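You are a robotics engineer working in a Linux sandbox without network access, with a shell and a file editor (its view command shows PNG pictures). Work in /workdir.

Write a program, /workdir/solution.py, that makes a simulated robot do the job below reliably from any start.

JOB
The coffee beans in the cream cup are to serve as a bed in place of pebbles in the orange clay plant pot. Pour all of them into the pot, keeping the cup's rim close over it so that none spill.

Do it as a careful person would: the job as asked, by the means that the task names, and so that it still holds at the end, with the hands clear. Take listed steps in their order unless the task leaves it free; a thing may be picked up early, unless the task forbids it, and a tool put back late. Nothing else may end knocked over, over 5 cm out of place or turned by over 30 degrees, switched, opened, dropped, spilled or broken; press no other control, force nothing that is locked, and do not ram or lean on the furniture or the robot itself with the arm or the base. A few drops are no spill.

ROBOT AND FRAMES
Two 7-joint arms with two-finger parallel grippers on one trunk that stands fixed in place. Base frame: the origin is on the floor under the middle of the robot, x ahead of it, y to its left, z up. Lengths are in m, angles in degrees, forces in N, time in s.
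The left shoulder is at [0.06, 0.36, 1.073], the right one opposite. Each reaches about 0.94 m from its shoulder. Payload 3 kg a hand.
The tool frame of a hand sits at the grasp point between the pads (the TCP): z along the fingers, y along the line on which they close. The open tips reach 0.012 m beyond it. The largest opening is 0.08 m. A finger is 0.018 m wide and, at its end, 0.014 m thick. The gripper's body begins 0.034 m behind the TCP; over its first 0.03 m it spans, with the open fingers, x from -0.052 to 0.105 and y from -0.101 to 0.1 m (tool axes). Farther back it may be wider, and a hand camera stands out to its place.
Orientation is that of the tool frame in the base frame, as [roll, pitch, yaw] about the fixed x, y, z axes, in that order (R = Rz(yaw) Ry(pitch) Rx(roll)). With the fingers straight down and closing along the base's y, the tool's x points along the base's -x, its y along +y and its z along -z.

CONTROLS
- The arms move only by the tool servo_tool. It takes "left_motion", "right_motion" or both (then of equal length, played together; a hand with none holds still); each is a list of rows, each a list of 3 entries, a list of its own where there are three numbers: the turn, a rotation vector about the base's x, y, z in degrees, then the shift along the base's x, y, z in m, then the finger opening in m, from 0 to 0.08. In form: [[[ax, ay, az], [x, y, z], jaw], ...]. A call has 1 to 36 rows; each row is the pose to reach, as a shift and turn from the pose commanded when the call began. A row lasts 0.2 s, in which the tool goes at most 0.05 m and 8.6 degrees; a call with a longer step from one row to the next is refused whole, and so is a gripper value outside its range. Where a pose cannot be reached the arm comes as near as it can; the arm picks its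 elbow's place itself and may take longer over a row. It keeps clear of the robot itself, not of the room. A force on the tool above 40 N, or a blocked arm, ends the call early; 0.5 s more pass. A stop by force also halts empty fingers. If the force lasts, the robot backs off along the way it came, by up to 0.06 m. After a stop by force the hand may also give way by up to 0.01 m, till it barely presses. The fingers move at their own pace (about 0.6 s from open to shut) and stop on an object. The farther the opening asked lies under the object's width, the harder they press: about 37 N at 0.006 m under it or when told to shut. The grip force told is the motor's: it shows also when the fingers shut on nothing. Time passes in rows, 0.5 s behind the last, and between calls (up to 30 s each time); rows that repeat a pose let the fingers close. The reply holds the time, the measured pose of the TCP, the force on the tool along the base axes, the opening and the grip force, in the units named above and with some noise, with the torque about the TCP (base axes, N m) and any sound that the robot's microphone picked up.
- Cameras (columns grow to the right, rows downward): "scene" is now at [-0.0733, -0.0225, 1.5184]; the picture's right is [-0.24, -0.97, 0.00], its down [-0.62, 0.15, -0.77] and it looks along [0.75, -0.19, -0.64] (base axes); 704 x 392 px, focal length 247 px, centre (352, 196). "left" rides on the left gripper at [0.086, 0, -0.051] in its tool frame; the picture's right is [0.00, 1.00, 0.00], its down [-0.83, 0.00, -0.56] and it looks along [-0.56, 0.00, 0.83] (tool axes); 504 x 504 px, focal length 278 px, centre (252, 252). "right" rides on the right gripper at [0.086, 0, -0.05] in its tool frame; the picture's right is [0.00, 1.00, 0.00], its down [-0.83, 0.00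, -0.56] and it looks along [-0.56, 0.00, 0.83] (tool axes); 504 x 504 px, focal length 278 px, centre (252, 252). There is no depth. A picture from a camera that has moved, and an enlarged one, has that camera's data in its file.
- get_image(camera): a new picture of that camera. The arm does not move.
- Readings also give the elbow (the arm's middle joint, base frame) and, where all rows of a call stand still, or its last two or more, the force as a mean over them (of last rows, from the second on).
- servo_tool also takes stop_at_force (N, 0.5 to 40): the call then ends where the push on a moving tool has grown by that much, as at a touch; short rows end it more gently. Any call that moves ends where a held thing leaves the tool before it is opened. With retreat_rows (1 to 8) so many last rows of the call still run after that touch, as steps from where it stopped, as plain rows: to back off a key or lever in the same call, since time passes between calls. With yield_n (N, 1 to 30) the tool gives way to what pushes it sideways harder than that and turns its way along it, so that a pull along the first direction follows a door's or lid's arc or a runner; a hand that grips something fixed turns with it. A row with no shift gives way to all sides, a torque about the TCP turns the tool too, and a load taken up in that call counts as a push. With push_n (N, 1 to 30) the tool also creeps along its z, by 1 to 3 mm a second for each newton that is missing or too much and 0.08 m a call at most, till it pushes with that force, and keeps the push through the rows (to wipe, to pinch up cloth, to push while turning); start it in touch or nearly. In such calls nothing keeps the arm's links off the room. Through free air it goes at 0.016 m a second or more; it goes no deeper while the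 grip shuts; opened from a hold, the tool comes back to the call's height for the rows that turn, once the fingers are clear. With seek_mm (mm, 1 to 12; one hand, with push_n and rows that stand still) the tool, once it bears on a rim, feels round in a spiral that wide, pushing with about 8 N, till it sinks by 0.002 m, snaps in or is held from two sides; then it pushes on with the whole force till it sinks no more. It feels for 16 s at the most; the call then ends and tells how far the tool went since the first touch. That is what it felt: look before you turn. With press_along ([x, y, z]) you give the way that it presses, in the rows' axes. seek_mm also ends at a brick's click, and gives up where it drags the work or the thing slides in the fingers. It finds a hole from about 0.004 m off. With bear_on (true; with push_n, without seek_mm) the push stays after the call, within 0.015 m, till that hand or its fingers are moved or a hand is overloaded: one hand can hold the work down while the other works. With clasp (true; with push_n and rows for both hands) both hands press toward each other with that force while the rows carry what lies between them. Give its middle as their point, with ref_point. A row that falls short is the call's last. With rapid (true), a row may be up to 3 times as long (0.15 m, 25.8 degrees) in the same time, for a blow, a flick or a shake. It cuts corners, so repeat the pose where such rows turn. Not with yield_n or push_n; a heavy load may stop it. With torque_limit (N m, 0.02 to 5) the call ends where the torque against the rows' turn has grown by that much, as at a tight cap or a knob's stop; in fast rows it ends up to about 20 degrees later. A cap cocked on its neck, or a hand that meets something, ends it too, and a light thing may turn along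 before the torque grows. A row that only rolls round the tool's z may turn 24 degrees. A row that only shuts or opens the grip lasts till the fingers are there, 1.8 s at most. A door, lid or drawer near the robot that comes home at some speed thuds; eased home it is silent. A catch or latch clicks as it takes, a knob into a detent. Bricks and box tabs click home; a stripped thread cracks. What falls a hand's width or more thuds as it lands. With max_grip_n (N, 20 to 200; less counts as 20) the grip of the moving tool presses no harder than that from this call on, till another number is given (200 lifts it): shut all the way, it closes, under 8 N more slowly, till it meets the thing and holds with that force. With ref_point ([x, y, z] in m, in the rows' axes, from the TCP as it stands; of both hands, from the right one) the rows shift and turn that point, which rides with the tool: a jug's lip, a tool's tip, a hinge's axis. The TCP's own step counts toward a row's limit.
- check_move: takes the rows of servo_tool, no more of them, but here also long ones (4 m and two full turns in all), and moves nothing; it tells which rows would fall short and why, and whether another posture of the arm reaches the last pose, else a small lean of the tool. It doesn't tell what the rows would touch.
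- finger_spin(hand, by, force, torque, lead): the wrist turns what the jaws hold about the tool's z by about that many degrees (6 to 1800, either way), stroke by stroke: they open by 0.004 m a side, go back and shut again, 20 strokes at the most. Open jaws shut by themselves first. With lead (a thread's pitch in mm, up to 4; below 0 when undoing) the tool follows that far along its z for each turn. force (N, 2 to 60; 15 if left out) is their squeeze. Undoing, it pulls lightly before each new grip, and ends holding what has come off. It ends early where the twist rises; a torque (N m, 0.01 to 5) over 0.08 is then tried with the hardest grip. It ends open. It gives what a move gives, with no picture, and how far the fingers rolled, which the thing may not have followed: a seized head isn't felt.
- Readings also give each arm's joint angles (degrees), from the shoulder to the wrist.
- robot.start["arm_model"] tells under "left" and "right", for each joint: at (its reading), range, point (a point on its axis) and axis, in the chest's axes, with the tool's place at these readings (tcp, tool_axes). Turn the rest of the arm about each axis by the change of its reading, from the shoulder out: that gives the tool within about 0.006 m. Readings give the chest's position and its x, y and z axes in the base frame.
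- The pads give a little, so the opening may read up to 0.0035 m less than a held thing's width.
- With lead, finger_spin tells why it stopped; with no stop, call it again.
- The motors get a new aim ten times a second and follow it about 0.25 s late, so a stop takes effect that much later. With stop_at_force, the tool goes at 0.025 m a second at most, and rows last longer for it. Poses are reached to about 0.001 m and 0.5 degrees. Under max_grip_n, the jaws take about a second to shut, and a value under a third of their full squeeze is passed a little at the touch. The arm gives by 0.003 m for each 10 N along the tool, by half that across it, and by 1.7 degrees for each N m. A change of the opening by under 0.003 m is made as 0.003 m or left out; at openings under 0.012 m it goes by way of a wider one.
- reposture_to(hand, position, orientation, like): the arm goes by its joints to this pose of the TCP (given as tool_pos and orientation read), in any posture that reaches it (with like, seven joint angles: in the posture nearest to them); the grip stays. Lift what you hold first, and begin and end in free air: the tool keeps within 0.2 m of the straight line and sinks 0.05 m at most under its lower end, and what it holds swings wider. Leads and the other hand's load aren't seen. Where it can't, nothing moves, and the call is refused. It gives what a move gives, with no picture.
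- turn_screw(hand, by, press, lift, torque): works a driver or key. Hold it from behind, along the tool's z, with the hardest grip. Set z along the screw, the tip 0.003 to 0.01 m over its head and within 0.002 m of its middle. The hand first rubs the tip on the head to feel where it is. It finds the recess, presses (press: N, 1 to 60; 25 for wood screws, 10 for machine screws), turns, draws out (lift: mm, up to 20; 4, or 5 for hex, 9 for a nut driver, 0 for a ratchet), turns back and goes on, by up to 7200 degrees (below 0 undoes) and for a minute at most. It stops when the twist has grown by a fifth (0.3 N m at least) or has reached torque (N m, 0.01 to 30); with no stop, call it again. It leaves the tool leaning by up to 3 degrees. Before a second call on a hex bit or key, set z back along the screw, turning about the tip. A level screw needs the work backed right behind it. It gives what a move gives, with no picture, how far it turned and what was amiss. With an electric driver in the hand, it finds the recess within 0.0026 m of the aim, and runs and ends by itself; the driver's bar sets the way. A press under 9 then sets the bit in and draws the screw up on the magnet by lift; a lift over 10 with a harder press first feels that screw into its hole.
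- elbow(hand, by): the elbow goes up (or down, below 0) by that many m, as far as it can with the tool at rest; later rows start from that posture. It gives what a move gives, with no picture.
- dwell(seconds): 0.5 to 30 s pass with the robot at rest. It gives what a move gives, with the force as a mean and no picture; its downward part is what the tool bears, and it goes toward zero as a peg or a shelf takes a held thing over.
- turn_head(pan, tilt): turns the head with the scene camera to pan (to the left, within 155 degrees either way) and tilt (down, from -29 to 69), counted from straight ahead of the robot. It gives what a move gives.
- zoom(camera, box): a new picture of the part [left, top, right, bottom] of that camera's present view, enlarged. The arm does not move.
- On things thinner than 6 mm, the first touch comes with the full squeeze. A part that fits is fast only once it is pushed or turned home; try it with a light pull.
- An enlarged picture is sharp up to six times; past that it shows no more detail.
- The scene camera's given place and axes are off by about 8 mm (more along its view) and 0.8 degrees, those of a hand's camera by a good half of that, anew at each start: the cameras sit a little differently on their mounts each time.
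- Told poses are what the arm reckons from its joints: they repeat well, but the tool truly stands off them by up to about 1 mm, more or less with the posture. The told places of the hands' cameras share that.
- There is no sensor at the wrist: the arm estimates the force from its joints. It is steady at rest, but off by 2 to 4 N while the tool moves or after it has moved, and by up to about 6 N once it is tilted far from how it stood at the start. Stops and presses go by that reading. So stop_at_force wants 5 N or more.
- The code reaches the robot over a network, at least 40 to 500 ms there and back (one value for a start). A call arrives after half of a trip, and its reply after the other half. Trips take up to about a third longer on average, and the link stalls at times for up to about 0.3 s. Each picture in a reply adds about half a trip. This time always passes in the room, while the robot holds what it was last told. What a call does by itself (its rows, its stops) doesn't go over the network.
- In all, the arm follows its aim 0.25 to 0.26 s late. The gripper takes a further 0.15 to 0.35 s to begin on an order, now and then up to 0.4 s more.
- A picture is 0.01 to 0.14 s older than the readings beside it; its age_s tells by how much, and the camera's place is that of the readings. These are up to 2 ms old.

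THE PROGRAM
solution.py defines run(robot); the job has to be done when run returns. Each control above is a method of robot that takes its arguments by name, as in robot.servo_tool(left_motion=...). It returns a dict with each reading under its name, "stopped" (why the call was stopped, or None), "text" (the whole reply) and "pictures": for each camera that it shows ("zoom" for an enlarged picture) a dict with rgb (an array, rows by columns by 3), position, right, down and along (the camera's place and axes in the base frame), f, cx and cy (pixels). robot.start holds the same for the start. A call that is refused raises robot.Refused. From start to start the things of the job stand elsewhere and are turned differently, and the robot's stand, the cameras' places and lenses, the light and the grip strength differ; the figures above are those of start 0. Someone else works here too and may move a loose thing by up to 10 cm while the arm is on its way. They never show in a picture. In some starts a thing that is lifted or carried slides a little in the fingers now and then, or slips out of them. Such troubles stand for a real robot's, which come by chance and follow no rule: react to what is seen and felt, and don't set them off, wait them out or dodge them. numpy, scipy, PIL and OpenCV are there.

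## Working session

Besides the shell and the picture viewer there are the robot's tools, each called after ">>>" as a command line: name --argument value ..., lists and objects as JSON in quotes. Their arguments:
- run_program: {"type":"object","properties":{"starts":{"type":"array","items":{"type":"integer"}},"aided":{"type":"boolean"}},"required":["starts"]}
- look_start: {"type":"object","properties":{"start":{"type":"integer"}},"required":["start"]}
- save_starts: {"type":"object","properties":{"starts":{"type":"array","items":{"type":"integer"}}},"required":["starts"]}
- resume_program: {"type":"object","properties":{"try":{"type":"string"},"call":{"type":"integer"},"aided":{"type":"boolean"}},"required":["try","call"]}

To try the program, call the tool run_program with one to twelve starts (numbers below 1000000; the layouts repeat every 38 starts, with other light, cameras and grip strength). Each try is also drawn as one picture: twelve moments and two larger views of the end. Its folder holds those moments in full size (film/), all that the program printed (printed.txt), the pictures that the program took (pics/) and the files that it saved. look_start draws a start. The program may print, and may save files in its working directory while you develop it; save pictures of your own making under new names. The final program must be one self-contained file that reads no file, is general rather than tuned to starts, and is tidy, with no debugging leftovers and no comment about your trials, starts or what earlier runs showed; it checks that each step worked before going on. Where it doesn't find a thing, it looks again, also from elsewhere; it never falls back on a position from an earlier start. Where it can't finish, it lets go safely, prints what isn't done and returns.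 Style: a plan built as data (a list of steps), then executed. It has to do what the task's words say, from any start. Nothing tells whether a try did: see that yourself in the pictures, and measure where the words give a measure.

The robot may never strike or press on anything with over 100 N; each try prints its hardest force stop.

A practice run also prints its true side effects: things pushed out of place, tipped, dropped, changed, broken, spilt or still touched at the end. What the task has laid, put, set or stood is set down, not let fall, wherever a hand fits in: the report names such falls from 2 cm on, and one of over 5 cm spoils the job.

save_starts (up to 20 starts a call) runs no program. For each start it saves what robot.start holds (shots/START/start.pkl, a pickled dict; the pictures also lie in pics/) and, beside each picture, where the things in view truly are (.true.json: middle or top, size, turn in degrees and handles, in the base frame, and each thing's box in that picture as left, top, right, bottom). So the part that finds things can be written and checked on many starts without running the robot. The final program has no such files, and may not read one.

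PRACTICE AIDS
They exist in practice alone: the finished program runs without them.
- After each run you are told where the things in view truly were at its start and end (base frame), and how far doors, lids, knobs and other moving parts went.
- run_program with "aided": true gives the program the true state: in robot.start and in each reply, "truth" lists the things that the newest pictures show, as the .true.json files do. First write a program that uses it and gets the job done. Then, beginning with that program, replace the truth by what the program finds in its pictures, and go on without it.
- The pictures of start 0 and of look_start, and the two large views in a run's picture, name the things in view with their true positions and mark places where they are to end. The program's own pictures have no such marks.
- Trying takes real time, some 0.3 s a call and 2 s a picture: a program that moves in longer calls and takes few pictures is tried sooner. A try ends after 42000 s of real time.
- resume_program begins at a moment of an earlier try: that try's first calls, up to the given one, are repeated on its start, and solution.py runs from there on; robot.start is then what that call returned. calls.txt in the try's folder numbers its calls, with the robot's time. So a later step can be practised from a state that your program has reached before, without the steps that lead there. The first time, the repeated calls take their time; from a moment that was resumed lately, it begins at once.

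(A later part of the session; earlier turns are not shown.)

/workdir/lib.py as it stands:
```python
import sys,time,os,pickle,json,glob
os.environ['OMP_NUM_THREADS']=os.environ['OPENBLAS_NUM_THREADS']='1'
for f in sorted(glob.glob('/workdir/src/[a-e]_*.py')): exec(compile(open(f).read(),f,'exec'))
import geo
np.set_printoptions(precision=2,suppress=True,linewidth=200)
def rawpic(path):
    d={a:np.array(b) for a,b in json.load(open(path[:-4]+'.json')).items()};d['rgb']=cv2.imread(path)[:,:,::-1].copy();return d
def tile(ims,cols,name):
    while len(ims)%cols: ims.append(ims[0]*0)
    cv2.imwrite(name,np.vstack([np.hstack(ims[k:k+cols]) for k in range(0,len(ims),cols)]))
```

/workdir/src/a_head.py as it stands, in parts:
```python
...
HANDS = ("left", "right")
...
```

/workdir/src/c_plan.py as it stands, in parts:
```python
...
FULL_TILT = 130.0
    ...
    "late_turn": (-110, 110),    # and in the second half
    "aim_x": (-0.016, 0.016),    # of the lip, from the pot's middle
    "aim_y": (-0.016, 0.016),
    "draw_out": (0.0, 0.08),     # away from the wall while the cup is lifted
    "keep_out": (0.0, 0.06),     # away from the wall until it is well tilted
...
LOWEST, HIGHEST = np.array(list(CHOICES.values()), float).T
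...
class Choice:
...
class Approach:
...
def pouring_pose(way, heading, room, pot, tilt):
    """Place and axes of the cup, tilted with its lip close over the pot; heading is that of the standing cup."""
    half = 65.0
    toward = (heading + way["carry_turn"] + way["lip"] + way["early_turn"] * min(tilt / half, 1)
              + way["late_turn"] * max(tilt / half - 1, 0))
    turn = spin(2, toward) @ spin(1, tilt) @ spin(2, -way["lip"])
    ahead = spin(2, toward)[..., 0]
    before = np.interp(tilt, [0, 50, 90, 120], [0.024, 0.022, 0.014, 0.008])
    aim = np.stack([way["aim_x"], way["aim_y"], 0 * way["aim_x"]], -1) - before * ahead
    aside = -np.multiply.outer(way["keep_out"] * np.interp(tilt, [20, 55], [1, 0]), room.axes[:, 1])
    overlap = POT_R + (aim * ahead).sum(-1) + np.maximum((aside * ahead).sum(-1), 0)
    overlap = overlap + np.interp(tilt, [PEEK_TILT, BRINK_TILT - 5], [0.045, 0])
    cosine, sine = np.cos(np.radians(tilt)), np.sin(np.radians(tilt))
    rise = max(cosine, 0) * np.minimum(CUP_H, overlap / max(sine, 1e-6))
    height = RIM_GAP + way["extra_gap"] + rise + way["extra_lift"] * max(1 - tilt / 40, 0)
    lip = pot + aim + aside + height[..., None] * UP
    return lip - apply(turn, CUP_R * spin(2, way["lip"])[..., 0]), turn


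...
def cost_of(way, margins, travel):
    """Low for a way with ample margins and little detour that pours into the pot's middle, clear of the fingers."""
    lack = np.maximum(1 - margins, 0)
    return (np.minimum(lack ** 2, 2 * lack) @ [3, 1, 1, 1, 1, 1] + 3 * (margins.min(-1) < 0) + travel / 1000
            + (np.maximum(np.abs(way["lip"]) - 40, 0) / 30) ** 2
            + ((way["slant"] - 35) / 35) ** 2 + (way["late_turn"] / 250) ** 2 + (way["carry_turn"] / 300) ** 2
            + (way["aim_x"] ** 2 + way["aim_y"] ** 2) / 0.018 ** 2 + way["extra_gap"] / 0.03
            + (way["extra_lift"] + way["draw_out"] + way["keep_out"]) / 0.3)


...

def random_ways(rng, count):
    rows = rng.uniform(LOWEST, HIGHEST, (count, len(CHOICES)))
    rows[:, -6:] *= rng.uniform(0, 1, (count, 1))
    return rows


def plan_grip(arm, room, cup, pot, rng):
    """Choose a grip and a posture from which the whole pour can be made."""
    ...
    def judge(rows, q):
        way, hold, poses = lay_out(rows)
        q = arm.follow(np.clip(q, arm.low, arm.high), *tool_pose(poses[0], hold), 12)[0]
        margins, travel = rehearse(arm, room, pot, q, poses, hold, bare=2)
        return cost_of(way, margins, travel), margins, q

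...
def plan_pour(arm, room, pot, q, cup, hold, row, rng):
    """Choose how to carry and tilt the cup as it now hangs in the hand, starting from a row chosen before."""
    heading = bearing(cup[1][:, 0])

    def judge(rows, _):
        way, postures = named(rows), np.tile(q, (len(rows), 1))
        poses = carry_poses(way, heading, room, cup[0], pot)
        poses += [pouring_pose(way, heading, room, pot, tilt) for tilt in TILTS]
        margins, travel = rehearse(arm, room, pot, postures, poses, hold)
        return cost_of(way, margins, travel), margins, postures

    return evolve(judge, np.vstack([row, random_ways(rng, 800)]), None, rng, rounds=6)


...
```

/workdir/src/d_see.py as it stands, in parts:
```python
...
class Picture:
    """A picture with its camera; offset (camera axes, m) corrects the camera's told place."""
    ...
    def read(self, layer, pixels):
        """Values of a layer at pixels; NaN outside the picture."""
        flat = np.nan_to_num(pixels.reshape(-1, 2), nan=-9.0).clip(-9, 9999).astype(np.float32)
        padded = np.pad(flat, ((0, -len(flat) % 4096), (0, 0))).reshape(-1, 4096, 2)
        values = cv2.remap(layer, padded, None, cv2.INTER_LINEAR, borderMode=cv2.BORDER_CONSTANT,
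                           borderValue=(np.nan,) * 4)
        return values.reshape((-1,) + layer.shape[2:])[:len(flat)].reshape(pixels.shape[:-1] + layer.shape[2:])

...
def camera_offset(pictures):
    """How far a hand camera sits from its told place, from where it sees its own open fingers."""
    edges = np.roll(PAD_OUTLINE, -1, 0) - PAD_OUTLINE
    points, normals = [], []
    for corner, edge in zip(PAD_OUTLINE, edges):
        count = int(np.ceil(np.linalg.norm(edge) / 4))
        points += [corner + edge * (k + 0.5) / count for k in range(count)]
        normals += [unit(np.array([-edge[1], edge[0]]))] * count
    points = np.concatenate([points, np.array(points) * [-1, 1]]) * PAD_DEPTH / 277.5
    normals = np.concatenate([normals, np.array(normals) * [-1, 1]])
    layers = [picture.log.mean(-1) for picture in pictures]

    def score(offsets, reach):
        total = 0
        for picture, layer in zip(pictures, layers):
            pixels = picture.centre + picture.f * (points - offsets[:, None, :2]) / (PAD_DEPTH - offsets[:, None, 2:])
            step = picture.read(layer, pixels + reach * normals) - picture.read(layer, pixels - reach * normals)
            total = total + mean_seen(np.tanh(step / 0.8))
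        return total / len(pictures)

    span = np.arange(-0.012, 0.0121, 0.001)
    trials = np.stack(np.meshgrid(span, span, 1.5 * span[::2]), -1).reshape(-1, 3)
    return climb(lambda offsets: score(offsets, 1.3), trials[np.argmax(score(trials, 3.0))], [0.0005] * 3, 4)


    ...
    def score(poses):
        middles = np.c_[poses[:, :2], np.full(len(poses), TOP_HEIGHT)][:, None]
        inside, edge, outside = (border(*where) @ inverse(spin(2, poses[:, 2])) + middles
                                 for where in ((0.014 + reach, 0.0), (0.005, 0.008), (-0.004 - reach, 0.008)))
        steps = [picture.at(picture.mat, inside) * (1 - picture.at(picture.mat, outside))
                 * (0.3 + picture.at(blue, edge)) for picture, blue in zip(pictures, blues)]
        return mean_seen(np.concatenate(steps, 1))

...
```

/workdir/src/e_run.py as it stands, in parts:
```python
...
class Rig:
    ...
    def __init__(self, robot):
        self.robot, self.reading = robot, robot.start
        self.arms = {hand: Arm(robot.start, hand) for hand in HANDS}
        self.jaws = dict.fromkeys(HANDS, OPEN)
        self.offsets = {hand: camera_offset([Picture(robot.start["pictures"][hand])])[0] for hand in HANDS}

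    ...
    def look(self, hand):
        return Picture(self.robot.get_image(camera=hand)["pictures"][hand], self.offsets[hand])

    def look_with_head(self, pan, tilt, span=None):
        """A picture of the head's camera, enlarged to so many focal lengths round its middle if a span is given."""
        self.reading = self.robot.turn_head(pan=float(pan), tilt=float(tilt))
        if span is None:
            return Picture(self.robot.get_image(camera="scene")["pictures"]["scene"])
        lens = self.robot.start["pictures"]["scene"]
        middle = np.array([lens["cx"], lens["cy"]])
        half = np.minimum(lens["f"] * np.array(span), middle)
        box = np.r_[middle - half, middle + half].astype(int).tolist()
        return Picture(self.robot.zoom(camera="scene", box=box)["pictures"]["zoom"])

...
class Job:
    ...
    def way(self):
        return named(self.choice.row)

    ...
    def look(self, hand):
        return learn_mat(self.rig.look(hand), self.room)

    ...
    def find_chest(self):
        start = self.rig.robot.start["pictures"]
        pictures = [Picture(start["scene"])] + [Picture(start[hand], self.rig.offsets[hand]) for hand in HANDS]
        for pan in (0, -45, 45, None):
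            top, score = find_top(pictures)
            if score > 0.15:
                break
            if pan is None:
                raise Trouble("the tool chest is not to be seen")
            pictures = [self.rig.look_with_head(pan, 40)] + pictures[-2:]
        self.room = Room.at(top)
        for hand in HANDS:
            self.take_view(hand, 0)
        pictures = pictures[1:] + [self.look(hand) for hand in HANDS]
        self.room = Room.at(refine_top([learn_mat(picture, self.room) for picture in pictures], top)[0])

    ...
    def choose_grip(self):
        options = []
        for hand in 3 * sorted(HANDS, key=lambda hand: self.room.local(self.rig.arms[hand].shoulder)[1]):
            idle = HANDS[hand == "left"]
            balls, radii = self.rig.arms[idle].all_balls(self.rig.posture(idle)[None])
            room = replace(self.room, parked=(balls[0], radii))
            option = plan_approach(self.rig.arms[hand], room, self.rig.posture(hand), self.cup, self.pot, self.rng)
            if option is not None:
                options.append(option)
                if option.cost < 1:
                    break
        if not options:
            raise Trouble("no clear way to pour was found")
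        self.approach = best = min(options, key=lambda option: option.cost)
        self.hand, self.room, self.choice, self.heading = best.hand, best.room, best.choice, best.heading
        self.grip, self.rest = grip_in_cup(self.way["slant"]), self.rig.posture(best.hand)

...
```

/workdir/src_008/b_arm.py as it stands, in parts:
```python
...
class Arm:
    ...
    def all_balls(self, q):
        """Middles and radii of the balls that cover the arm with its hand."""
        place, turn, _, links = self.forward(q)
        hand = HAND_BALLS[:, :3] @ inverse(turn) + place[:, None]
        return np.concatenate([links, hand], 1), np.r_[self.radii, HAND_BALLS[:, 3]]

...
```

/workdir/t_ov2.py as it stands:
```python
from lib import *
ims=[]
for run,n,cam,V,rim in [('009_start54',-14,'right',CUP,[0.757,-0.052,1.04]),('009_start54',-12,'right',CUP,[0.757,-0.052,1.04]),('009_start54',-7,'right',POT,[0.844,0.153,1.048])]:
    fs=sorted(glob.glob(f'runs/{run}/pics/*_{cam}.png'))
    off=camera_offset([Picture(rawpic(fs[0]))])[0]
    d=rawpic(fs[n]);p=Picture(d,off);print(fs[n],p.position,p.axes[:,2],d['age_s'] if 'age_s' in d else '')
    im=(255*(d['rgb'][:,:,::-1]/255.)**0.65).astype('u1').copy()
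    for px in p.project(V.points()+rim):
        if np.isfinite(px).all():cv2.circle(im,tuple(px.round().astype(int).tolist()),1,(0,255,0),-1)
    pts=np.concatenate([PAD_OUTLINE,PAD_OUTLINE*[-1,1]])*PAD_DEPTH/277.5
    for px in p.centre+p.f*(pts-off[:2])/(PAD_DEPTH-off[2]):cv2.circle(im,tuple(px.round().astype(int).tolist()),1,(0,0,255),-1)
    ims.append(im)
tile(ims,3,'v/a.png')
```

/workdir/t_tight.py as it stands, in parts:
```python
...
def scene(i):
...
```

View /workdir/v/a.png

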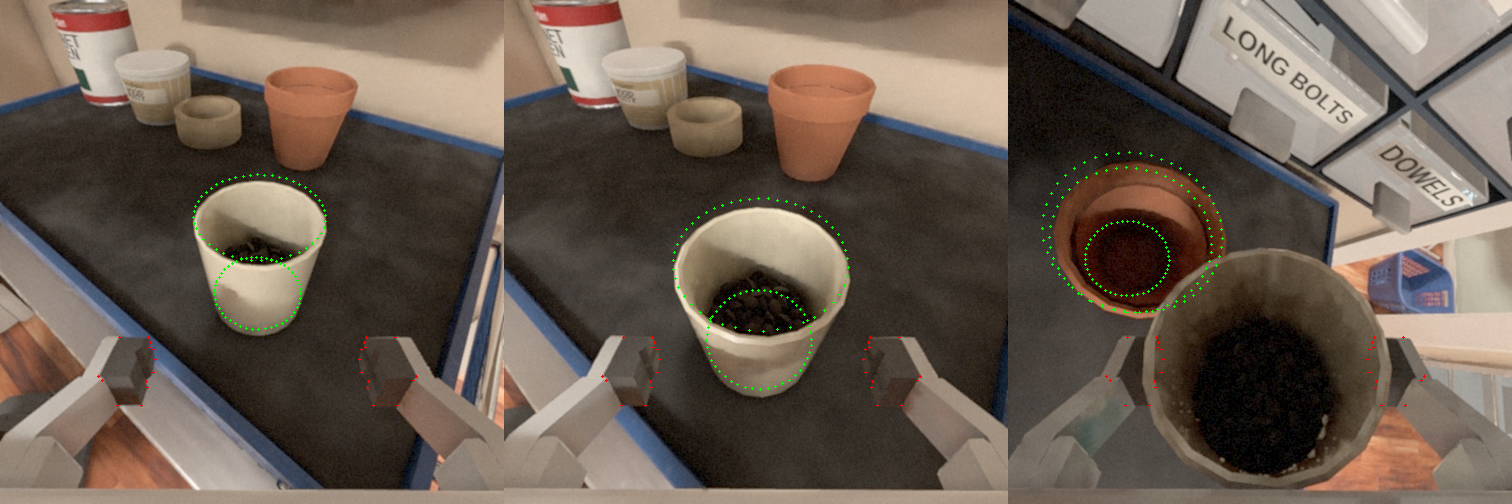

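```bash
cd /workdir; python - <<'E'
p='src/c_plan.py';s=open(p).read()
s=s.replace('''    "aim_x": (-0.016, 0.016),    # of the lip, from the pot's middle
    "aim_y": (-0.016, 0.016),
''','''    "aim_along": (-0.01, 0.01),  # of the lip at the end, from the pot's middle: along the wall
    "aim_out": (-0.008, 0.019),  # and away from it
''')
s=s.replace('''    aim = np.stack([way["aim_x"], way["aim_y"], 0 * way["aim_x"]], -1) - before * ahead
''','''    leeway = np.interp(tilt, [105, FULL_TILT], [0.65, 1])      # less while the stream is wide
    aim = leeway * np.stack([way["aim_along"], -way["aim_out"]], -1) @ room.axes[:, :2].T - before * ahead
''')
s=s.replace('(way["aim_x"] ** 2 + way["aim_y"] ** 2)','(way["aim_along"] ** 2 + way["aim_out"] ** 2)')
open(p,'w').write(s)
E
cat > t_many.py <<'E'
from t_tight import *
for i in eval(sys.argv[1]):
    arms,room,cup,pot,Q=scene(i);rng=np.random.default_rng(1)
    for h in ('right','left')*int(sys.argv[2]):
        A=arms[h];idle=HANDS[h=='left'];B,r=arms[idle].all_balls(Q[idle][None]);room.parked=(B[0],r);t=time.time()
        c=plan_grip(A,room,cup,pot,rng);print(i,h[0],c.row[:6].round(),(c.row[6:]*1e3).round(),'c%.1f m%.2f t%.0f'%(c.cost,c.margin,time.time()-t),flush=True)
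E
(timeout 280 python t_many.py '[16,17]' 3 > s1.txt &  timeout 280 python t_many.py '[27,11]' 3 > s2.txt; wait); cat s1.txt s2.txt
```

```text
16 r [-31.  31.  67.  -0.  61.   4.] [-9. 18.  0. 19. 13. 45.] c5.3 m0.15 t10
16 l [29. 17. 63. 13. 43. 13.] [-5. 13. 34. 19.  9.  6.] c8.2 m-0.01 t9
16 r [20. 13. 60. 17.  1.  6.] [ 5. 18. 74. 44. 12.  9.] c5.1 m0.16 t10
16 l [56. 16. 57.  9. 26. 15.] [ 4. 13.  4.  3.  2. 18.] c8.7 m-0.19 t9
16 r [-40.  18.  69.  -4.  65.   8.] [ 2. 14.  6. 20. 12.  1.] c5.4 m0.07 t9
16 l [ 51.  14.  58. -25.  55.  20.] [ 8. 19. 64. 60.  7. 43.] c5.4 m0.11 t9
17 r [-38.  23. -48.  36. -21. -36.] [ 3. 10.  9. 37. 11. 21.] c2.0 m0.58 t9
17 l [20. 21. 44.  6. 27. 56.] [-3.  0.  9. 26.  9.  9.] c1.3 m0.62 t9
17 r [-22.  18. -48.   8. -17.  -8.] [-3.  3. 65. 33. 13.  0.] c1.7 m0.66 t10
17 l [42. 23. 45. -7. 16. 63.] [-2. -5. 43. 10.  8.  5.] c1.7 m0.52 t10
17 r [-11.  25. -49.   0. -13. -36.] [-3.  9.  5.  6. 12.  2.] c1.8 m0.56 t10
17 l [24. 24. 44. 11. 15. 63.] [-1.  7. 40. 41. 13.  4.] c1.3 m0.83 t10
27 r [-48.  17. -58.  27.  12. -10.] [-5. 18. 23. 48.  9. 21.] c4.9 m0.11 t10
27 l [ 35.  15.  65. -14.  34.  38.] [ 2.  6. 13.  8.  5.  0.] c9.2 m-0.23 t9
27 r [-33.  21.  68.  33.  14.   1.] [ 0. 17. 29. 17. 16. 39.] c4.8 m0.24 t10
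27 l [ 74.  20.  65. -36.  37.  18.] [ 5.  8. 29.  5.  8. 23.] c8.4 m-0.08 t9
27 r [-41.  16.  68.   1.  51.   4.] [ 6. 15. 49. 23. 13.  4.] c5.1 m0.15 t9
27 l [41. 16. 61. -3. 17. 43.] [-7. 13. 38.  1.  7.  2.] c8.4 m-0.04 t9
11 r [50. 20. 35. 12. 48. 52.] [ 2.  3. 35. 10.  7. 27.] c1.2 m0.75 t9
11 l [ 33.  34.  42. -17.  94.  52.] [-2.  0. 22. 11.  5.  0.] c6.8 m-0.04 t9
11 r [48. 25. 28. 33.  3. 69.] [-2.  3. 36. 17.  3. 13.] c1.0 m0.73 t10
11 l [35. 34. 48.  6. 66. 41.] [ 2.  3. 24. 15.  1.  8.] c6.8 m-0.04 t10
11 r [49. 22. 37. 35. 31. 29.] [-3. -2. 37. 27.  8. 14.] c1.2 m0.73 t10
11 l [36. 34. 38.  3. 73. 68.] [ 2.  2. 25. 26.  0. 18.] c6.8 m-0.04 t10
```

```bash
cd /workdir; cat > t_opt.py <<'E'
from t_tight import *
import t_tight,lib
def mk(rounds,decay,de):
    def evolve(judge, rows, q, rng, rounds=rounds, keep=30, brood=12):
        cost, margins, q = judge(rows, q)
        for k in range(rounds):
            best = np.argsort(cost)[:keep]
            rows, q, cost, margins = rows[best], q[best], cost[best], margins[best]
            scale = decay ** k * rng.uniform(0.2, 1.2, (keep * brood, 1))
            young = np.repeat(rows, brood, 0);yq=np.repeat(q, brood, 0)
            step=0.14 * scale * (HIGHEST - LOWEST) * rng.normal(size=young.shape);qs=0.5 * scale * rng.normal(size=(keep * brood, 7))
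            if de:
                a,b=rng.integers(keep,size=(2,len(young)));F=rng.uniform(0,1,(len(young),1))*(rng.random((len(young),1))<0.6)
                m=rng.random(young.shape)<0.4
                step=step*m+F*(rows[a]-rows[b]);qs=qs*(rng.random((len(young),1))<0.4)+F*(q[a]-q[b])
            young = np.clip(young + step, LOWEST, HIGHEST)
            young_cost, young_margins, young_q = judge(young, yq+qs)
            rows, q = np.concatenate([rows, young]), np.concatenate([q, young_q])
            cost, margins = np.r_[cost, young_cost], np.concatenate([margins, young_margins])
        best = np.argmin(cost)
        return Choice(rows[best], q[best], cost[best], margins[best].min())
    return evolve
i=int(sys.argv[1]);arms,room,cup,pot,Q=scene(i)
for cfg in [(20,0.88,0),(20,0.92,1)]:
    plan_grip.__globals__['evolve']=mk(*cfg);rng=np.random.default_rng(1)
    for h in ('right','left')*3:
        A=arms[h];idle=HANDS[h=='left'];B,r=arms[idle].all_balls(Q[idle][None]);room.parked=(B[0],r);t=time.time()
        c=plan_grip(A,room,cup,pot,rng);print(i,cfg,h[0],c.row[:6].round(),(c.row[6:]*1e3).round(),'c%.1f m%.2f t%.0f'%(c.cost,c.margin,time.time()-t),flush=True)
E
(timeout 500 python t_opt.py 16 > s1.txt &  timeout 500 python t_opt.py 27 > s2.txt; wait); cat s1.txt s2.txt
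```

```text
16 (20, 0.88, 0) r [-41.  23.  67.  34.  35.   3.] [ 2. 17.  1. 13. 13. 19.] c4.9 m0.18 t17
16 (20, 0.88, 0) l [28. 13. 63. 15. 35. 11.] [-0. 19. 31.  4. 14.  6.] c4.5 m0.28 t17
16 (20, 0.88, 0) r [-16.  27.  68.  21.  19.   4.] [-3. 19. 29. 11. 16.  1.] c4.6 m0.31 t17
16 (20, 0.88, 0) l [ 72.  19.  59. -52.  84.  -7.] [-5. 19. 40. 34.  9. 33.] c5.0 m0.15 t17
16 (20, 0.88, 0) r [-26.  25.  67.   6.  45.   5.] [-2. 19. 27. 18. 16.  7.] c4.5 m0.32 t17
16 (20, 0.88, 0) l [42. 19. 62. -3. 53.  1.] [-4. 19. 36. 24. 13. 29.] c4.5 m0.26 t16
16 (20, 0.92, 1) r [-36.  26.  68.   9.  49.   6.] [ 0. 19.  1.  8. 16. 52.] c4.4 m0.33 t16
16 (20, 0.92, 1) l [27. 16. 60.  9. 59.  4.] [ 1. 17. 31. 42.  9. 25.] c4.7 m0.13 t16
16 (20, 0.92, 1) r [23. 25. 68. -9. 10.  6.] [ 2. 19.  1. 20. 16. 36.] c4.5 m0.30 t16
16 (20, 0.92, 1) l [ 70.  20.  61. -13.  32.   7.] [-1. 19. 20.  1. 12.  6.] c4.2 m0.25 t16
16 (20, 0.92, 1) r [18. 15. 62.  4. 13.  2.] [ 1. 19. 26.  4. 13. 29.] c4.4 m0.26 t15
16 (20, 0.92, 1) l [ 66.  20.  60. -31.  50.  13.] [ 4. 19.  0. 19. 11.  2.] c4.3 m0.23 t15
27 (20, 0.88, 0) r [-43.  15. -58.  16.  16.  -8.] [-3. 19. 14. 45.  8. 16.] c4.8 m0.12 t17
27 (20, 0.88, 0) l [22. 19. 64.  9. 48. 13.] [ 2.  9. 41. 21.  7. 14.] c8.5 m-0.11 t17
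27 (20, 0.88, 0) r [  5.  25.  64. -14.  20.  11.] [-4. 19. 42.  9. 14.  4.] c4.3 m0.29 t17
27 (20, 0.88, 0) l [ 75.  21.  60. -34.  41.  15.] [-2. 19. 12. 29. 11.  3.] c4.3 m0.23 t17
27 (20, 0.88, 0) r [ 66.  15.  60. -36.  -4.   9.] [-4. 16. 20. 29.  9.  0.] c4.7 m0.09 t17
27 (20, 0.88, 0) l [ 50.  21.  60. -19.  46.  23.] [-0. 19. 16. 50. 10. 15.] c4.4 m0.21 t16
27 (20, 0.92, 1) r [ 57.  18.  60. -43.  -2.  20.] [-5. 19. 17. 17. 11. 27.] c4.4 m0.23 t16
27 (20, 0.92, 1) l [ 61.  20.  60. -19.  29.  30.] [ 5. 19. 13.  3. 10. 15.] c4.3 m0.22 t16
27 (20, 0.92, 1) r [ 54.  21.  61. -49.  20.   9.] [ 5. 17. 49. 36. 10. 25.] c4.6 m0.16 t16
27 (20, 0.92, 1) l [30. 21. 59.  9. 41. 21.] [ 3. 19. 52. 35. 10. 16.] c4.6 m0.20 t16
27 (20, 0.92, 1) r [ 50.  16.  61. -42.  17.   6.] [-0. 18. 24.  6. 11. 20.] c4.4 m0.20 t16
27 (20, 0.92, 1) l [ 68.  21.  60. -32.  45.  17.] [-1. 19. 44. 32. 11.  2.] c4.4 m0.22 t15
```

```bash
cd /workdir; python - <<'E'
p='src/c_plan.py';s=open(p).read()
a=s.index('def evolve(');b=s.index('def random_ways')
s=s[:a]+'''def evolve(judge, rows, q, rng, keep=30, brood=12):
    """Improve random ways by selection; judge(rows, q) gives costs, margins and the postures that it used."""
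    spread = np.r_[0.14 * (HIGHEST - LOWEST), np.full(7, 0.5)]
    cost, margins, q = judge(rows, q)
    for k in range(20):
        if k >= 7 and cost.min() < 0.7:
            break
        best = np.argsort(cost)[:keep]
        rows, q, cost, margins = rows[best], q[best], cost[best], margins[best]
        parents = np.hstack([rows, q])
        young = np.repeat(parents, brood, 0)
        first, second = rng.choice(parents, (2, len(young)))
        young += rng.uniform(-0.6, 1, (len(young), 1)).clip(0) * (first - second)
        scale = 0.92 ** k * rng.uniform(0.2, 1.2, (len(young), 1)) * (rng.random(young.shape) < 0.4)
        young += scale * spread * rng.normal(size=young.shape)
        young_rows = np.clip(young[:, :-7], LOWEST, HIGHEST)
        young_cost, young_margins, young_q = judge(young_rows, young[:, -7:])
        rows, q = np.concatenate([rows, young_rows]), np.concatenate([q, young_q])
        cost, margins = np.r_[cost, young_cost], np.concatenate([margins, young_margins])
    best = np.argmin(cost)
    return Choice(rows[best], q[best], cost[best], margins[best].min())


'''+s[b:]
s=s.replace("None, rng, rounds=6)","None, rng)")
open(p,'w').write(s)
p='src/d_see.py';s=open(p).read()
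s=s.replace("trials[np.argmax(score(trials, 3.0))], [0.0005] * 3, 4)\n","trials[np.argmax(score(trials, 3.0))], [0.0005] * 3, 4)[0]\n")
open(p,'w').write(s)
p='src/e_run.py';s=open(p).read()
s=s.replace('''camera_offset([Picture(robot.start["pictures"][hand])])[0] for''','''camera_offset([Picture(robot.start["pictures"][hand])]) for''')
s=s.replace('''    def look_with_head(''','''    def calibrate(self, hand):
        """Measure the camera's place again, with the open fingers before a second background; gives that picture."""
        data = self.robot.get_image(camera=hand)["pictures"][hand]
        self.offsets[hand] = camera_offset([Picture(self.robot.start["pictures"][hand]), Picture(data)])
        return Picture(data, self.offsets[hand])

    def look_with_head(''')
s=s.replace("pictures = pictures[1:] + [self.look(hand) for hand in HANDS]","pictures = pictures[1:] + [self.rig.calibrate(hand) for hand in HANDS]")
s=s.replace("for hand in 3 * sorted(HANDS","for hand in 2 * sorted(HANDS")
open(p,'w').write(s)
E
sed -i 's/camera_offset(\(\[Picture(rawpic([^]]*\]\))\[0\]/camera_offset(\1)/' held_set.py t_ov2.py; cat src/*.py dbg.py > solution.py; (timeout 280 python t_many.py '[16,17,3]' 1 > s1.txt &  timeout 280 python t_many.py '[27,11,21]' 1 > s2.txt; wait); cat s1.txt s2.txt
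```

```text
16 r [-48.  27.  69.  47.  24.   5.] [-2. 18.  3.  8. 16. 39.] c4.5 m0.30 t15
16 l [51. 17. 63.  2. 29.  8.] [-2. 19. 12.  0. 14.  7.] c4.3 m0.28 t14
17 r [-31.  23. -51.   5.  -1. -12.] [ 2.  4.  2.  6. 16.  2.] c1.2 m0.77 t14
17 l [26. 23. 48. -3. 32. 45.] [-1.  3.  0.  0. 16. 29.] c1.1 m0.87 t15
3 r [-16.  34. -19.   9. -33. -21.] [-0.  1.  1.  0.  0.  7.] c0.2 m0.96 t8
3 l [51. 33. 14. 15. 53.  6.] [-1.  1.  2.  2.  0.  1.] c0.3 m0.93 t8
27 r [ 18.  19.  59. -24.  26.  12.] [ 7. 19.  5. 46. 10.  8.] c4.5 m0.21 t15
27 l [ 66.  18.  60. -33.  35.  32.] [ 1. 18. 75. 35. 10.  6.] c4.8 m0.16 t15
11 r [48. 25. 27. 27. 44. 71.] [-0. -1. 36.  2.  1.  4.] c0.9 m0.73 t15
11 l [ 34.  34. -46.  -2. -48. -52.] [-1. -1. 25.  0.  0.  5.] c6.7 m-0.04 t15
21 r [ 32.  23. -15.  47.  37.  -9.] [ 1. -1. 37. 32.  0.  0.] c0.6 m0.91 t8
21 l [31. 35.  4. 26. -8. 55.] [-0.  2. 39.  1.  0.  2.] c7.4 m-0.15 t15
```

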